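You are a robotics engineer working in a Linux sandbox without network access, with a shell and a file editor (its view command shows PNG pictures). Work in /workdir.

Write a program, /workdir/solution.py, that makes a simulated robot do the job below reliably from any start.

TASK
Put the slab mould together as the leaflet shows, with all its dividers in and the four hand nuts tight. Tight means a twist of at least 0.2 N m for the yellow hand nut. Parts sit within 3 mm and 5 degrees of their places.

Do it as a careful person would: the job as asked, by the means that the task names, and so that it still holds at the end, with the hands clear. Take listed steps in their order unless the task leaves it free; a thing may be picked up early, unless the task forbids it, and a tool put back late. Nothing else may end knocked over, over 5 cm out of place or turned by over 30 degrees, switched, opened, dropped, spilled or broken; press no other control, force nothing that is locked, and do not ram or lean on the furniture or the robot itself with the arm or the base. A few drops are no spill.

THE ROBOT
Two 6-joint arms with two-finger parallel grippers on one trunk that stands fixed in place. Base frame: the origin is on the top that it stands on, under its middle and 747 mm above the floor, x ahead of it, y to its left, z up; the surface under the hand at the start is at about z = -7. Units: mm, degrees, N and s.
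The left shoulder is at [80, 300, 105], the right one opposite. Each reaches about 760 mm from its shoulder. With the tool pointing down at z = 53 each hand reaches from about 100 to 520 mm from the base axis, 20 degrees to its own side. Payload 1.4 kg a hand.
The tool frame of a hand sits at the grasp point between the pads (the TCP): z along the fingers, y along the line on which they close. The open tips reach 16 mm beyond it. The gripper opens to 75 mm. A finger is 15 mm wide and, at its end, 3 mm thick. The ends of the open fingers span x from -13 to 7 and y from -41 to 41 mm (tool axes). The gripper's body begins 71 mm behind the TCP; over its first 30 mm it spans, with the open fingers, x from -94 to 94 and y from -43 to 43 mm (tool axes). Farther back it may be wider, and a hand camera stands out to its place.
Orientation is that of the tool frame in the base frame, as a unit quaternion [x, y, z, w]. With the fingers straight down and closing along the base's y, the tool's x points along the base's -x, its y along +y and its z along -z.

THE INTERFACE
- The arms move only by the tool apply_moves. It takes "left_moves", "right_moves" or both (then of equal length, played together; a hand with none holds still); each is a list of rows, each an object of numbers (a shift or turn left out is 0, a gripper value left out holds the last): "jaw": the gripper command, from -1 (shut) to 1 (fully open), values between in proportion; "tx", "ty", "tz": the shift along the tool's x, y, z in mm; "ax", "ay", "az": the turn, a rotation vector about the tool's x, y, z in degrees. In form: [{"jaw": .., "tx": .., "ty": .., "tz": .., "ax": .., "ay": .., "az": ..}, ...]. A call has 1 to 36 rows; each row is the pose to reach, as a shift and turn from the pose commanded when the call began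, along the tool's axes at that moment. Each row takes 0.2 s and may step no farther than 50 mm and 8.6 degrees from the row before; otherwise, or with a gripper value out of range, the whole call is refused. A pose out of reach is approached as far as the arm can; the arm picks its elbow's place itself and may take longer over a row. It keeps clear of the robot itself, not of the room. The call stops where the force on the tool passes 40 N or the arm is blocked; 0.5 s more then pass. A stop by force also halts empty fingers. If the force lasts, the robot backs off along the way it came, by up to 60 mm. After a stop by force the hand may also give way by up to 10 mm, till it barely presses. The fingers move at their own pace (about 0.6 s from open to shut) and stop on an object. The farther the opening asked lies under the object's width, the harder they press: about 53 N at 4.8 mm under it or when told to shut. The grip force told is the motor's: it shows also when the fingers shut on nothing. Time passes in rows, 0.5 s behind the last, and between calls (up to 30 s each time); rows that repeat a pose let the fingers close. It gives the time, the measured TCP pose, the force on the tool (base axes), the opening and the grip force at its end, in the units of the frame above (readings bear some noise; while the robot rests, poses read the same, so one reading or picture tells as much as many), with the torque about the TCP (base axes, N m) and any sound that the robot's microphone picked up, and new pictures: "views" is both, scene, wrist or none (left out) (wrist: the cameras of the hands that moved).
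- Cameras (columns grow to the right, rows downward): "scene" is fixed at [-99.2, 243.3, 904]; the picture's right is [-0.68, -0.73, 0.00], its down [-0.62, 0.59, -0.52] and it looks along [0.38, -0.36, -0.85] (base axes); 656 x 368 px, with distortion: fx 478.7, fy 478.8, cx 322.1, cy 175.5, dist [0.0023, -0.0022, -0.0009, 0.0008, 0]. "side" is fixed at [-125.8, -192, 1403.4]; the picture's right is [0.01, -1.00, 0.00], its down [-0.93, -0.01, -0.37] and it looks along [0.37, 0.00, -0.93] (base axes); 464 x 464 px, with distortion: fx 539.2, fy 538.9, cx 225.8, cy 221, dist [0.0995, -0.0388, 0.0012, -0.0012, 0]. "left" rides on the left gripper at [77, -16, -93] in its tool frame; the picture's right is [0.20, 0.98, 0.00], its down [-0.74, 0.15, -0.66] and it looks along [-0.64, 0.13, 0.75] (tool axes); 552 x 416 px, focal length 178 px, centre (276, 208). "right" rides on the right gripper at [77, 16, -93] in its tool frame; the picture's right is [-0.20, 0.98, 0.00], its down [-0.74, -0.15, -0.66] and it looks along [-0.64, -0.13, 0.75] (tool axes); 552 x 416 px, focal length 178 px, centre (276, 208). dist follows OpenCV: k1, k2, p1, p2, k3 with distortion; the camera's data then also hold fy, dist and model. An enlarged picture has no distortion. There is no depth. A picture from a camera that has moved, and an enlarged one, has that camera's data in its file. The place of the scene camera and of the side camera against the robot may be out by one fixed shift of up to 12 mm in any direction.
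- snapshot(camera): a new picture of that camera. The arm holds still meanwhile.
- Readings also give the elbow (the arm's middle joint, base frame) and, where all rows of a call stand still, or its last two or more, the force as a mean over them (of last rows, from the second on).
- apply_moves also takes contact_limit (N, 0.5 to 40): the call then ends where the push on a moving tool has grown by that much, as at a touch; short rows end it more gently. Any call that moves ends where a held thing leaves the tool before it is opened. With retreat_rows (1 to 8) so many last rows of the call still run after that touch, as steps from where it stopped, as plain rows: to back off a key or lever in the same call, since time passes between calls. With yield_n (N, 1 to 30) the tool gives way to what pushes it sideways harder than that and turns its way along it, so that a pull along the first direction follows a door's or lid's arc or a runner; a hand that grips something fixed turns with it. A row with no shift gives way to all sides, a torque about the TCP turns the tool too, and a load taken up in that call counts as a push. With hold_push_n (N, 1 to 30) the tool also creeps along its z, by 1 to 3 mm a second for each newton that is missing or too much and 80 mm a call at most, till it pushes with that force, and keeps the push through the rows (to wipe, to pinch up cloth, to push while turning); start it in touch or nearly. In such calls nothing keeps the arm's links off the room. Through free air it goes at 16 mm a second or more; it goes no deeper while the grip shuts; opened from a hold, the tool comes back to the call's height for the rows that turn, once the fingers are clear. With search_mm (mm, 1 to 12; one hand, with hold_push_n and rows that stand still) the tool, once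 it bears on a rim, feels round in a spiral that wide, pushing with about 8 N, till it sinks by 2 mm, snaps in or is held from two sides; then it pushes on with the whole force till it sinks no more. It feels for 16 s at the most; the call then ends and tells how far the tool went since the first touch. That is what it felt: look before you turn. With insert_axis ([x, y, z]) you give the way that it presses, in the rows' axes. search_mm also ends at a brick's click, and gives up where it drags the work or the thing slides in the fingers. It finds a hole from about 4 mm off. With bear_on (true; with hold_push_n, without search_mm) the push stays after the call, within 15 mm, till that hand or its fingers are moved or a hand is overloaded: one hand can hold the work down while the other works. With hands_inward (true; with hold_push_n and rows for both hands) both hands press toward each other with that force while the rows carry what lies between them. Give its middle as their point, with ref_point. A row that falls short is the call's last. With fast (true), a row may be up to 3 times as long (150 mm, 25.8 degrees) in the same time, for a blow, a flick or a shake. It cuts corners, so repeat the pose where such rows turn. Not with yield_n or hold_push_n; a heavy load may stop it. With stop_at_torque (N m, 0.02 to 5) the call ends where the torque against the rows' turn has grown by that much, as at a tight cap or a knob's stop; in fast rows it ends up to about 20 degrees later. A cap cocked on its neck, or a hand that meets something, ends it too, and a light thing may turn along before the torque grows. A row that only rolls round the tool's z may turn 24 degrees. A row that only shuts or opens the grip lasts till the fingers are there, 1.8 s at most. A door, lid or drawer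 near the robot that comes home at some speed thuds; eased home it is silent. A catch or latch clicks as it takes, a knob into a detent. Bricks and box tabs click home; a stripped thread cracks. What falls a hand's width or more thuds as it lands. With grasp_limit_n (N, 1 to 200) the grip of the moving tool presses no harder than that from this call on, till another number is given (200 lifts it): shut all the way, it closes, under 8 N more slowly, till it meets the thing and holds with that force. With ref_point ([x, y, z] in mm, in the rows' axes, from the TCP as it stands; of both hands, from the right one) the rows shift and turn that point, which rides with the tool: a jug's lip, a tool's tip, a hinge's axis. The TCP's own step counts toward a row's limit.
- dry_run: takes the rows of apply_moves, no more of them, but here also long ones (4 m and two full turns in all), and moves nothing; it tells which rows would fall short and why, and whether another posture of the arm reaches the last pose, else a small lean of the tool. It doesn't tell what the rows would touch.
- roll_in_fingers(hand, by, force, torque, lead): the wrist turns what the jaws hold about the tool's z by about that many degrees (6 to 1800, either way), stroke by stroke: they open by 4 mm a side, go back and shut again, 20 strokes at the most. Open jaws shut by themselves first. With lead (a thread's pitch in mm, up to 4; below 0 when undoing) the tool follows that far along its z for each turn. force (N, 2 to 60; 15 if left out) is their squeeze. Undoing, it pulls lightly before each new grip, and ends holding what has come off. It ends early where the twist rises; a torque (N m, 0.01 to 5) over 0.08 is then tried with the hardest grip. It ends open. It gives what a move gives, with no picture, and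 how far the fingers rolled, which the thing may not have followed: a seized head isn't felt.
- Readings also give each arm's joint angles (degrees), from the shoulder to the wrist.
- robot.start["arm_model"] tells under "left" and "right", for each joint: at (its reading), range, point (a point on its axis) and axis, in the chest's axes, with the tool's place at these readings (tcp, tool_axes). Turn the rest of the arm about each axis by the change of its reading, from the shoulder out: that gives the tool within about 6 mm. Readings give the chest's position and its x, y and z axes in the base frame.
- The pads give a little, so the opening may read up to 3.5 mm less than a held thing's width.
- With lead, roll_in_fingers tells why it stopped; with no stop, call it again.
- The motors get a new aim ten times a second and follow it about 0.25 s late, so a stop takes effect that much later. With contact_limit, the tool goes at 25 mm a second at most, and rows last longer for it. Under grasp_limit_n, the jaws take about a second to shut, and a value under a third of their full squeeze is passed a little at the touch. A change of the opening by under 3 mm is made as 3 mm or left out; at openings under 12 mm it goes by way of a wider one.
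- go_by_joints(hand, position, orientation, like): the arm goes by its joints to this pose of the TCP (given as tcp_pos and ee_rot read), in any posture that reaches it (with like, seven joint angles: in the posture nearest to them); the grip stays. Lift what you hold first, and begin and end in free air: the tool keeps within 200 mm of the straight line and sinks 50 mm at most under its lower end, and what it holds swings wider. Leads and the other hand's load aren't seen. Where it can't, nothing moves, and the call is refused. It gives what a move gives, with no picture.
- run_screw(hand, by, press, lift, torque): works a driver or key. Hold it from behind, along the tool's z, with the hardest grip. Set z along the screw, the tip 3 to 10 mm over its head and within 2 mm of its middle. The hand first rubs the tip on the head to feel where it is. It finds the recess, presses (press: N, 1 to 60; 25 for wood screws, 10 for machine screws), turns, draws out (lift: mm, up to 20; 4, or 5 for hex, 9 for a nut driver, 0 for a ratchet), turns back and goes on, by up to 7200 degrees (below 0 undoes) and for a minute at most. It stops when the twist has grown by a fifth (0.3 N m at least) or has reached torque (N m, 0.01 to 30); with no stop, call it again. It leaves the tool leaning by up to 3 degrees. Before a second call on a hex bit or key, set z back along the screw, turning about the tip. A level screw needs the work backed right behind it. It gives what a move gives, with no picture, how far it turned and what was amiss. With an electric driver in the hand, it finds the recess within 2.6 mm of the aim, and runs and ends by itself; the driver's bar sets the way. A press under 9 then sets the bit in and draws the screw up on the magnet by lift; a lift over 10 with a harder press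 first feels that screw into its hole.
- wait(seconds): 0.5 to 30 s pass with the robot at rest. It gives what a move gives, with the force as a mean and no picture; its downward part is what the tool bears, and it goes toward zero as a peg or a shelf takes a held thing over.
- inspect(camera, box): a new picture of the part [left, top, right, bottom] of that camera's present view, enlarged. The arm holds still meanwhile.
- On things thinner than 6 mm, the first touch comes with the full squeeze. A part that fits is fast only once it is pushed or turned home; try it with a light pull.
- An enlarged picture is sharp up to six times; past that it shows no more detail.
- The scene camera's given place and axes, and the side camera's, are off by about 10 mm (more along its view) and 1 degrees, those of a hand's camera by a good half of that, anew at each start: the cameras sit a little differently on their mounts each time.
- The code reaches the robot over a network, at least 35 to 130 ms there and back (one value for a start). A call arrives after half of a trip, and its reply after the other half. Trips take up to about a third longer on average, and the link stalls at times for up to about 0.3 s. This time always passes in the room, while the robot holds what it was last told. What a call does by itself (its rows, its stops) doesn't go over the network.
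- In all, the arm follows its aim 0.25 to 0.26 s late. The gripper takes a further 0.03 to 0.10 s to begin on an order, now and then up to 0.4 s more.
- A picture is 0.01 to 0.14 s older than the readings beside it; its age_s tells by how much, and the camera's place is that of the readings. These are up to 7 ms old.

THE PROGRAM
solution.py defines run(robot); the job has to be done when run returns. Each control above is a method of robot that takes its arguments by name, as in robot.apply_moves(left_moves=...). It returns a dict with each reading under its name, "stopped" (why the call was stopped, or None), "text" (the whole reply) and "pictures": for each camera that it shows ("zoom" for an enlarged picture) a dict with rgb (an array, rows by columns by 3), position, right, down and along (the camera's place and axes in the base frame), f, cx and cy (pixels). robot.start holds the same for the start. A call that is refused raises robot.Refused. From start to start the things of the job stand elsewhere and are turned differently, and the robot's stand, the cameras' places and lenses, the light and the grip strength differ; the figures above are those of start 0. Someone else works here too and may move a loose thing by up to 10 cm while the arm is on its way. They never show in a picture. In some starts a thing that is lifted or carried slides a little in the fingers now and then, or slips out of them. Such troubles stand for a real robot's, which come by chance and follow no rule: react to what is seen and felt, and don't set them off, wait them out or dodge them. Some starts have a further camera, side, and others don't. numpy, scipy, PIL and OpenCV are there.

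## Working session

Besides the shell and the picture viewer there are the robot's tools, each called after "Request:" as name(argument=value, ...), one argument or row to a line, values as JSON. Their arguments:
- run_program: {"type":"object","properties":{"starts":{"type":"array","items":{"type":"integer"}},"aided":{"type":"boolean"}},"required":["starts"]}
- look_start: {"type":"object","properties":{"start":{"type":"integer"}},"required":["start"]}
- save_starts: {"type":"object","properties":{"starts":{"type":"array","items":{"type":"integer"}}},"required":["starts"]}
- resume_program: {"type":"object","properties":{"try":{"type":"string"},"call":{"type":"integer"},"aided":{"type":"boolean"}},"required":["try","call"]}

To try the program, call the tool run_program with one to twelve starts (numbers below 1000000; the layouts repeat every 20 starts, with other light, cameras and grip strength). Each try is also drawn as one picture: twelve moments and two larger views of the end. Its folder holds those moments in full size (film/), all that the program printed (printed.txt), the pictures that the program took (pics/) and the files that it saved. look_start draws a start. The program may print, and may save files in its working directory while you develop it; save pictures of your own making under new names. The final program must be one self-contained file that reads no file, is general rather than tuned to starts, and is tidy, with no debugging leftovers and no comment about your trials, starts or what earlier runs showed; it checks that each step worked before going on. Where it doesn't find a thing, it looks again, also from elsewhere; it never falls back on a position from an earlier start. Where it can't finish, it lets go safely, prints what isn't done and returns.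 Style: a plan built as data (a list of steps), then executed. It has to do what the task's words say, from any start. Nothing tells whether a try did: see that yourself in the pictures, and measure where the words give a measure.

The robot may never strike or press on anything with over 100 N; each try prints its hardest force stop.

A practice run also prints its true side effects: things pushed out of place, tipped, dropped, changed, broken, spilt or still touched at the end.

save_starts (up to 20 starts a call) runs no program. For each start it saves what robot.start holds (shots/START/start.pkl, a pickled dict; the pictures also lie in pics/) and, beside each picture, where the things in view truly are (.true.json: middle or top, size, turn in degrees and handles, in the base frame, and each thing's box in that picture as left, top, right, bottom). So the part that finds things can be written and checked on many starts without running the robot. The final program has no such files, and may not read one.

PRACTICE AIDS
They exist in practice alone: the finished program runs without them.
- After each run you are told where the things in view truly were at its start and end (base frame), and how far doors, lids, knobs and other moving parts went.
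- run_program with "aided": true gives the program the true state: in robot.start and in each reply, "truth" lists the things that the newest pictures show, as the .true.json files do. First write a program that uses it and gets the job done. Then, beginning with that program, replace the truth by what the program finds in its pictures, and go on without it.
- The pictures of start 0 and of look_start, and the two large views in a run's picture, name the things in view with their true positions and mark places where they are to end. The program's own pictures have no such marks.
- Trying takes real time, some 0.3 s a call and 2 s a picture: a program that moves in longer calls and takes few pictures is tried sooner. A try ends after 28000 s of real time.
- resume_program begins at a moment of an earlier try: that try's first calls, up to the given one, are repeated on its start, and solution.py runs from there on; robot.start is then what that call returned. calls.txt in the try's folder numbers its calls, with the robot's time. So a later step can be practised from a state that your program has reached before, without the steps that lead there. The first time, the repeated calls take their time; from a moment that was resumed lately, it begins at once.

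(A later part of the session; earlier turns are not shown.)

View /workdir/runs/032_start123/film.png

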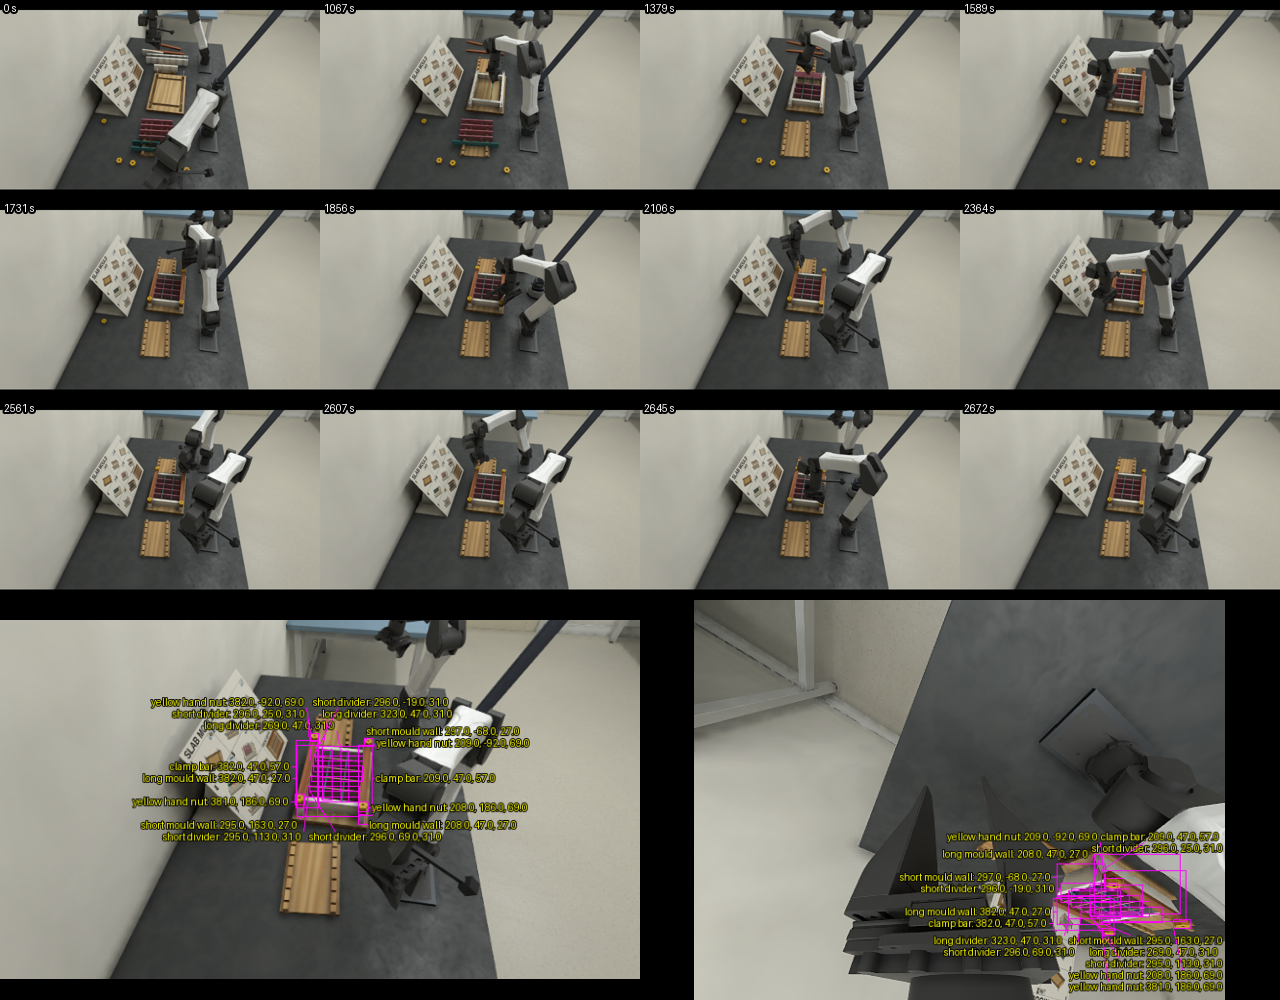

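```bash
cd /workdir && wc -l src/* && cat dev/build.py && cat src/a_head.py src/b_shapes.py src/c_vision.py
```

```text
    88 src/a_head.py
   154 src/b_shapes.py
   191 src/c_vision.py
   439 src/d_arm.py
   182 src/e_survey.py
   290 src/f_detect.py
   155 src/f_fallen.py
   242 src/g_plan.py
   257 src/h_bench.py
   228 src/i_handle.py
   204 src/i_pass.py
   187 src/j_nuts.py
    80 src/k_run.py
  2697 total
import sys,glob
s=''.join(open(f).read() for f in sorted(glob.glob('/workdir/src/[a-y]_*.py')))
if len(sys.argv)>1:
    s=s.replace('\ndef run(robot):','\ndef real_run(robot):')+open('/workdir/dev/rec.py').read()+''.join(open(a).read() if a.endswith('.py') else a+'\n' for a in sys.argv[1:])
compile(s,'solution.py','exec');open('/workdir/solution.py','w').write(s);print(len(s.split('\n')),'lines')
"""Put the slab mould together: walls, dividers, clamp bars and hand nuts, in the leaflet's order."""
import contextlib
import copy
import functools
import itertools
from collections import Counter, namedtuple

import cv2
import numpy as np
from scipy import ndimage
from scipy.spatial.transform import Rotation

inv = np.linalg.inv
norm = np.linalg.norm


class Trouble(Exception):
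    """A step did not work out; the plan may try it again."""


class Slipped(Trouble):
    """The fingers have lost their hold."""


# ---------------------------------------------------------------- rigid motions (mm, degrees)

HERE = np.eye(4)


def rot(vector):
    return cv2.Rodrigues(np.radians(np.asarray(vector, float)))[0]


def rotvec(R):
    return Rotation.from_matrix(R[:3, :3]).as_rotvec(degrees=True)


def pose(R=None, p=(0, 0, 0)):
    T = np.eye(4)
    if R is not None:
        T[:3, :3] = R
    T[:3, 3] = p
    return T


def shift(x=0.0, y=0.0, z=0.0):
    return pose(p=(x, y, z))


def turn(x=0.0, y=0.0, z=0.0):
    return pose(rot((x, y, z)))


def twist(d):
    return pose(rot(d[3:6]), d[:3])


def untwist(T):
    return np.r_[T[:3, 3], rotvec(T)]


def apply(T, points):
    return np.asarray(points, float) @ T[:3, :3].T + T[:3, 3]


def adjoint(T):
    """Carries a small twist from frame T into the frame in which T is given."""
    A = np.zeros((6, 6))
    A[:3, :3] = A[3:, 3:] = T[:3, :3]
    A[:3, 3:] = np.radians(np.cross(T[:3, 3], T[:3, :3].T).T)
    return A


def spread(*sigmas):
    return np.diag(np.square(np.asarray(sigmas, float)))


def carried(T, cov):
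    A = adjoint(T)
    return A @ cov @ A.T


def yaw_of(T):
    return np.degrees(np.arctan2(T[1, 0], T[0, 0]))


def wrap(angle, period=360.0):
    return (angle + period / 2) % period - period / 2


# ---------------------------------------------------------------- the parts

class Shape:
    """A union of boxes, with sample points along its convex edges.

    Each sample has a point, a tangent and the normals of the two faces that meet there.
    A shape without a material only hides things and stands in the way.
    """

    def __init__(self, material, boxes, holes=(), step=4.0):
        self.material = material
        self.is_nut = material == "yellow"
        self.boxes = np.sort(np.array(boxes, float), axis=2)
        self.low, self.high = self.boxes[:, :, 0].min(0), self.boxes[:, :, 1].max(0)
        samples = list(self._box_edges(step)) if material else []
        for x, y, z, radius in holes:
            for a in np.radians(np.arange(0, 360, 22.5)):
                out = np.array([np.cos(a), np.sin(a), 0])
                samples.append(((x, y, z) + radius * out, (-out[1], out[0], 0), (0, 0, 1), -out))
        self.samples = np.array(samples, float)

    def _box_edges(self, step):
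        cuts = [np.unique(self.boxes[:, a].round(6)) for a in range(3)]
        cells = np.stack(np.meshgrid(*[(c[1:] + c[:-1]) / 2 for c in cuts], indexing="ij"), -1)[..., None, :]
        solid = np.pad(((cells > self.boxes[:, :, 0]) & (cells < self.boxes[:, :, 1])).all(-1).any(-1), 1)
        axes = np.eye(3)
        for a, b, c in ((0, 1, 2), (1, 2, 0), (2, 0, 1)):
            turned = solid.transpose(a, b, c)
            for i, j, k in np.ndindex(len(cuts[a]) - 1, len(cuts[b]), len(cuts[c])):
                around = turned[i + 1, j:j + 2, k:k + 2]
                if around.sum() != 1:
                    continue
                u, v = np.argwhere(around)[0]
                start, end = cuts[a][i:i + 2]
                count = max(2, round((end - start) / step))
                for t in np.linspace(start, end, count + 2)[1:-1]:
                    point = t * axes[a] + cuts[b][j] * axes[b] + cuts[c][k] * axes[c]
                    yield point, axes[a], (1 - 2 * u) * axes[b], (1 - 2 * v) * axes[c]

    @property
    def width(self):
        return self.high[1] - self.low[1]

    def moved(self, T):
        """This shape after a shift and some quarter turns."""
        shape = copy.copy(self)
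        shape.boxes = np.sort(apply(T, self.boxes.swapaxes(1, 2)).swapaxes(1, 2), axis=2)
        shape.low, shape.high = np.sort(apply(T, [self.low, self.high]), axis=0)
        shape.samples = self.samples @ T[:3, :3].T
        shape.samples[:, 0] += T[:3, 3]
        return shape

    def hides(self, eye, points):
        """Which of the points lie behind this shape, seen from the eye (all in its own frame)."""
        ray = points - eye
        ray = 1 / np.where(np.abs(ray) < 1e-9, 1e-9, ray)

        def crossed(low, high, rays):
            a, b = (low - eye) * rays, (high - eye) * rays
            enter, leave = np.minimum(a, b).max(-1), np.maximum(a, b).min(-1)
            return (enter < leave) & (enter < 1) & (leave > 0)

        hit = crossed(self.low, self.high, ray)
        if len(self.boxes) > 1:
            hit[hit] = crossed(self.boxes[:, :, 0], self.boxes[:, :, 1], ray[hit, None]).any(1)
        return hit


def strip(material, length, thickness, height, cuts=(), holes=(), step=4.0):
    """A bar along x, standing on z = 0. A cut (middle, width, y span, z span) says what is left at +-middle."""
    whole = [(-thickness / 2, thickness / 2), (0, height)]
    boxes, x = [], -length / 2
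    for middle, width, *left in sorted((s * c[0], *c[1:]) for c in cuts for s in (1, -1)):
        boxes += [[(x, middle - width / 2), *whole], [(middle - width / 2, middle + width / 2), *left]]
        x = middle + width / 2
    return Shape(material, boxes + [[(x, length / 2), *whole]], holes, step)


# Heights are counted from the table; the mould's frame has x along its long walls.
PLATE_TOP, GROOVE_FLOOR, STUD_TOP, RACK_FLOOR, RACK_TOP = 20.0, 12.0, 81.0, 8.0, 24.0
WALL_TOP = GROOVE_FLOOR + 48
BAR_TOP = WALL_TOP + 12
THREAD_START = 6.0
LEAFLET_HALF, LEAFLET_SLOPE, LEAFLET_TOP = 215.0, 1.7, 270.0
STUDS = [(x, y) for x in (139, -139) for y in (86.5, -86.5)]


def plate_shape():
    top = (GROOVE_FLOOR, PLATE_TOP)
    boxes = [[(-162, 162), (-106, 106), (3, GROOVE_FLOOR)], [(-107.5, 107.5), (-78.5, 78.5), top]]
    for s in (1, -1):
        boxes += [[(s * 123.5, s * 151.5), (-78.5, 78.5), top], [(s * 151.5, s * 162), (-94.5, 94.5), top],
                  [(-162, 162), (s * 94.5, s * 106), top]]
    return Shape("wood", boxes)


def nut_shape():
    """A six-lobed knob on a round boss, with a lobe on its x axis."""
    shape = Shape("yellow", [[(-10.5, 10.5), (-4, 4), (3, 13)], [(-7.8, 7.8), (-10.5, 10.5), (3, 13)]])
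    a = np.radians(np.arange(0, 360, 5))
    lobes = 12.7 + 1.22 * np.cos(6 * a)
    up = np.tile((0.0, 0.0, 1.0), (len(a), 1))
    rims = []
    for radius, z, facing, outward, stride in ((lobes, 13, 1, 1, 1), (3.2, 13, 1, -1, 4),
                                               (lobes, 3, -1, 1, 2), (3.2, 0.5, -1, -1, 4)):
        rim = np.c_[radius * np.cos(a), radius * np.sin(a), 0 * a]
        along = np.roll(rim, -1, 0) - np.roll(rim, 1, 0)
        along /= norm(along, axis=1, keepdims=True)
        rims.append(np.stack([rim + z * up, along, facing * up, outward * np.cross(along, up)], 1)[::stride])
    shape.samples = np.concatenate(rims)
    shape.low, shape.high = np.array([-13.7, -12.5, 0]), np.array([13.7, 12.5, 13])
    return shape


def hand_boxes(opening, side):
    """The fingers, the gripper's body and its camera, in the tool's frame."""
    boxes = [[(-94, 12), (-46, 46), (-101, -63)], [(-78, -10), (-34, 34), (-200, -101)]]
    for s in (1, -1):
        for back, thickness, span in ((-14, 4, (2, 16)), (-24, 6, (-10, 2)), (-33, 11, (-22, -10)),
                                      (-42, 16, (-34, -22)), (-54, 22, (-48, -34)), (-80, 23, (-71, -48))):
            boxes.append([(back, 8.5), sorted((s * opening / 2, s * (opening / 2 + thickness))), span])
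    return np.array(boxes + [[(68, 96), (-16 * side - 16, -16 * side + 16), (-112, -80)]], float)


PLATE = plate_shape()
STUD_SET = Shape(None, [[(x - 3.3, x + 3.3), (y - 3.3, y + 3.3), (GROOVE_FLOOR, STUD_TOP)] for x, y in STUDS])
LONG_WALL = strip("white", 302, 15, 48, [(x, w, (-7.5, 3.5), (0, 48)) for x, w in ((22, 5), (66, 5), (115.5, 16))],
                  [(x, 0, 48, 3.8) for x in (139, -139)])
SHORT_WALL = strip("white", 164, 15, 48, [(27, 5, (-7.5, 3.5), (0, 48))], step=3)
LONG_DIVIDER = strip("teal", 222, 4, 40, [(x, 5, (-2, 2), (0, 19.5)) for x in (22, 66)], step=3)
SHORT_DIVIDER = strip("pink", 164, 4, 40, [(27, 5, (-2, 2), (20.5, 40))], step=3)
CLAMP_BAR = strip("rust", 302, 22, 12, holes=[(x, 0, 12, 3.8) for x in (139, -139)])
NUT = nut_shape()
LEAFLET = Shape("white", [[(0, 310), (-LEAFLET_HALF, LEAFLET_HALF), (-3, 0)]], step=6)

# seats: where such parts belong in the mould; entry: the height at which they begin to go in;
# levels: what they may stand on while loose; period: the turn after which they look the same;
# holds: where along them the fingers may take them; tips: how high above their foot the fingertips then are.
Kind = namedtuple("Kind", "name shape seats entry levels period holds tips")
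KINDS = {kind.name: kind for kind in (
    Kind("long wall", LONG_WALL, [turn(z=a) @ shift(0, -86.5, GROOVE_FLOOR) for a in (0, 180)],
         STUD_TOP, (0, RACK_FLOOR), 360, (0, 44, -44), 25),
    Kind("short wall", SHORT_WALL, [turn(z=a) @ shift(0, -115.5, GROOVE_FLOOR) for a in (90, -90)],
         WALL_TOP, (0, RACK_FLOOR), 360, (0, 45), 25),
    Kind("long divider", LONG_DIVIDER, [shift(0, y, PLATE_TOP) for y in (27, -27)],
         WALL_TOP, (RACK_FLOOR,), 180, (0, 44, -44), 21),
    Kind("short divider", SHORT_DIVIDER, [shift(x, 0, PLATE_TOP) @ turn(z=90) for x in (22, -22, 66, -66)],
         WALL_TOP, (RACK_FLOOR,), 180, (2, -3, -50, 50), 22),
    Kind("clamp bar", CLAMP_BAR, [shift(0, y, WALL_TOP) for y in (86.5, -86.5)],
         STUD_TOP, (0,), 180, (0, 35, -35, 70, -70), 1.5),
    Kind("hand nut", NUT, [shift(x, y, BAR_TOP) for x, y in STUDS], STUD_TOP, (0,), 60, (0,), 1.5),
)}


# ---------------------------------------------------------------- pictures and edge fitting

GREY = np.array([0.30, 0.59, 0.11])
# For each material, the mix of red, green and blue in which it outshines what lies around it.
CONTRAST = {
    "wood": (1.0, 0.0, -0.75),
    "white": (-0.2, 0.2, 1.0),
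    "teal": (-1.0, 0.5, 0.5),
    "pink": (0.7, -1.4, 0.7),
    "rust": (1.2, -1.5, 0.3),
    "yellow": (0.0, 1.0, -1.0),
}

Body = namedtuple("Body", "shape pose")
Fit = namedtuple("Fit", "pose cov support count")


class View:
    """A picture, with the pose of its camera in the frame in which things are to be fitted."""

    def __init__(self, picture):
        self.rgb = np.array(picture["rgb"], np.float32)
        self.f = float(picture["f"])
        self.centre = np.array([picture["cx"], picture["cy"]], float) - 0.5
        self.size = np.array(self.rgb.shape[1::-1])
        u, _, vt = np.linalg.svd(np.array([picture[k] for k in ("right", "down", "along")], float).T)
        self.pose = pose(u @ vt, picture["position"])
        self.screens = []

    def pixels(self, points):
        """Pixels of points given in the camera's frame."""
        return points[..., :2] / np.maximum(points[..., 2:], 1.0) * self.f + self.centre

    def project(self, points):
        return self.pixels(apply(inv(self.pose), points))

    def shows(self, pixels, margin=3):
        return ((pixels >= margin) & (pixels <= self.size - 1 - margin)).all(-1)

    def rays(self, pixels):
        flat = (np.asarray(pixels, float) - self.centre) / self.f
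        return np.concatenate([flat, np.ones_like(flat[..., :1])], -1) @ self.pose[:3, :3].T

    def on_level(self, pixels, z):
        rays = self.rays(pixels)
        return self.pose[:3, 3] + rays * (z - self.pose[2, 3]) / np.minimum(rays[..., 2:], -1e-3)

    def colours(self, pixels):
        grid = np.asarray(pixels, np.float32)
        taken = cv2.remap(self.rgb, grid.reshape(len(grid), -1, 2), None, cv2.INTER_LINEAR,
                          borderMode=cv2.BORDER_REPLICATE)
        return taken.reshape(grid.shape[:-1] + (3,))


def unhidden(eye, points, bodies):
    free = np.ones(len(points), bool)
    for body in bodies:
        back = inv(body.pose)
        free[free] = ~body.shape.hides(apply(back, eye), apply(back, points[free]))
    return free


class Edges:
    """The visible edge samples of some bodies in one view, and the picture's profile across each."""

    def __init__(self, view, bodies, X, stride=1):
        self.view = view
        self.to_camera = inv(view.pose)
        C = self.to_camera @ X
        eye = inv(C)[:3, 3]
        samples = np.concatenate([b.shape.samples[::stride] @ b.pose[:3, :3].T for b in bodies])
        owner = np.concatenate([np.full(len(b.shape.samples[::stride]), i) for i, b in enumerate(bodies)])
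        samples[:, 0] += np.array([b.pose[:3, 3] for b in bodies])[owner]
        sight = eye - samples[:, 0]
        facing = np.einsum("nij,nj->ni", samples[:, 2:], sight / norm(sight, axis=1, keepdims=True))
        local = apply(C, samples[:, 0])
        keep = (local[:, 2] > 15) & view.shows(view.pixels(local)) & (facing.max(1) > 0.1)
        lifted = samples[keep, 0] + 0.03 * (samples[keep, 2] + samples[keep, 3])
        screens = [Body(s.shape, inv(X) @ s.pose) for s in view.screens]
        keep[keep] = unhidden(eye, lifted, screens + list(bodies))
        samples, facing, local, owner = samples[keep], facing[keep], local[keep], owner[keep]

        pixels = view.pixels(local)
        along = view.pixels(local + 0.1 * samples[:, 1] @ C[:3, :3].T) - pixels
        along /= norm(along, axis=1, keepdims=True) + 1e-12
        across = along[:, ::-1] * (1, -1)
        # On an outline the part outshines its ground. Where both faces show, the upper one is the brighter,
        # except on a nut, which is small enough to lie in the hand's shadow.
        crease = facing.min(1) > 0.04
        height = samples[:, 2:] @ X[2, :3]
        bright = np.where(crease, height.argmax(1), facing.argmax(1))
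        inward = -samples[np.arange(len(samples)), 3 - bright]
        side = ((view.pixels(local + 0.1 * inward @ C[:3, :3].T) - pixels) * across).sum(1)
        usable = ~crease | (height.max(1) > 0.85)
        mix = np.where(crease[:, None], GREY, np.array([CONTRAST[b.shape.material] for b in bodies])[owner])
        self.points, self.owner, self.mix = samples[usable, 0], owner[usable], mix[usable]
        self.either_way = (crease & np.array([b.shape.is_nut for b in bodies])[owner])[usable]
        self.pixels, self.along = pixels[usable], along[usable]
        self.across = (across * np.where(side < 0, -1, 1)[:, None])[usable]

    def offsets(self, X):
        """How far each sample moves across its edge under pose X, and the slope of that by a twist."""
        C = self.to_camera @ X
        local = apply(C, self.points)
        moved = ((self.view.pixels(local) - self.pixels) * self.across).sum(1)
        depth = np.maximum(local[:, 2:], 1.0)
        slope = np.c_[self.across, -(self.across * local[:, :2] / depth).sum(1)] * self.view.f / depth @ C[:3, :3]
        return moved, np.c_[slope, np.radians(np.cross(self.points, slope))]

    def candidates(self, reach, count=4):
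        """The places and strengths of the best steps of the right sign across each sample."""
        steps = np.arange(-reach - 2, reach + 2.1, 0.5)
        grid = (self.pixels[:, None, None] + self.across[:, None, None] * steps[:, None]
                + self.along[:, None, None] * np.array([-1.0, 0.0, 1.0])[:, None, None])
        profile = self.view.colours(grid).mean(1)
        rise = (profile[:, 4:] + profile[:, 3:-1] - profile[:, 1:-3] - profile[:, :-4]) / 3
        signed = np.einsum("nkc,nc->nk", rise, self.mix)[:, 1:-1]
        signed[self.either_way] = np.abs(signed[self.either_way])
        size = norm(rise, axis=2)
        before, at, after = size[:, :-2], size[:, 1:-1], size[:, 2:]
        peak = (at >= before) & (at > after) & (signed > 1.5) & (at > 5) & self.view.shows(grid[:, 1, 3:-3], 1)
        strength = np.where(peak, signed / (np.abs(signed) + 4), 0)
        place = steps[3:-3] + 0.25 * (before - after) / np.minimum(before - 2 * at + after, -1e-6)
        best = np.argsort(-strength, axis=1)[:, :count]
        strength = np.take_along_axis(strength, best, 1)
        return np.where(strength > 0, np.take_along_axis(place, best, 1), 1e3), strength


def nearest_steps(places, strengths, moved, width):
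    """Residual and robust weight of the step that suits each sample best."""
    gap = places - moved[..., None]
    weight = strengths / (1 + (gap / width) ** 2) ** 2
    best = weight.argmax(-1)[..., None]
    return np.take_along_axis(gap, best, -1)[..., 0], np.take_along_axis(weight, best, -1)[..., 0]


def search_pose(views, bodies, X, cov, tries=60):
    """Many guesses round X slide onto the pictures' edges; the best supported one wins."""
    found = []
    for view in views:
        edges = Edges(view, bodies, X, stride=1 + sum(len(b.shape.samples) for b in bodies) // 900)
        if len(edges.points) >= 8:
            J = edges.offsets(X)[1]
            sigma = np.percentile(np.sqrt(np.einsum("ni,ij,nj->n", J, cov, J)), 80)
            found.append((J, np.full(len(J), sigma), *edges.candidates(int(np.clip(3 * sigma, 4, 45)), 5)))
    if not found:
        return X
    J, sigmas, places, strengths = map(np.concatenate, zip(*found))
    stiffness = inv(cov)
    d = np.random.default_rng(0).normal(size=(tries, 6)) @ np.linalg.cholesky(cov).T * 1.2
    d[0] = 0
    for width in np.geomspace(np.maximum(2.0, 0.9 * sigmas), 1.5, 8):
        gap, weight = nearest_steps(places, strengths, d @ J.T, width[:, None])
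        weight = weight / width ** 2
        H = (weight[:, None] * J.T) @ J + stiffness
        d = d + np.linalg.solve(H, ((weight * gap) @ J - d @ stiffness)[..., None])[..., 0]
    score = nearest_steps(places, strengths, d @ J.T, 1.5)[1].sum(1) - 0.3 * ((d @ stiffness) * d).sum(1)
    return X @ twist(d[score.argmax()])


def fit_pose(views, bodies, guess, cov, search=1):
    """The pose that lays the bodies' edges on those in the views, starting from an uncertain guess.

    The rough search for it uses so many of the first views.
    """
    X = guess
    if search:
        X = search_pose(views[:search], bodies, X, cov)
        X = search_pose(views[:search], bodies, X, cov / 4, tries=20)
    H = stiffness = inv(cov)
    for reach, widths in ((5, (3.0, 2.0, 1.5)), (3, (1.5, 1.0, 1.0))):
        sets = [e for e in (Edges(v, bodies, X) for v in views) if len(e.points)]
        if not sets:
            return Fit(guess, cov, 0.0, 0)
        places, strengths = map(np.concatenate, zip(*[e.candidates(reach, 2) for e in sets]))
        for width in widths:
            moved, J = map(np.concatenate, zip(*[e.offsets(X) for e in sets]))
            gap, weight = nearest_steps(places, strengths, moved, width)
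            H = J.T @ (J * weight[:, None]) + stiffness
            X = X @ twist(np.linalg.solve(H, J.T @ (weight * gap) - stiffness @ untwist(inv(guess) @ X)))
    found = np.abs(gap) < 0.8
    return Fit(X, inv(H), float(found.mean()), int(found.sum()))


def fit_widely(views, bodies, guess, cov, search=1):
    """Like fit_pose, but a nut is also tried turned, and a long part slid along itself, as much fits there too."""
    changes = hinge(2, (0, 20, -20)) if bodies[0].shape.is_nut else [shift(x) for x in range(-108, 109, 12)]
    fits = [fit_pose(views, bodies, guess @ change, cov, search) for change in changes]
    return max(fits, key=lambda fit: fit.count * fit.support ** 2 * (1 + 0.2 * (norm((fit.pose - guess)[:3, 3]) < 7)))
```

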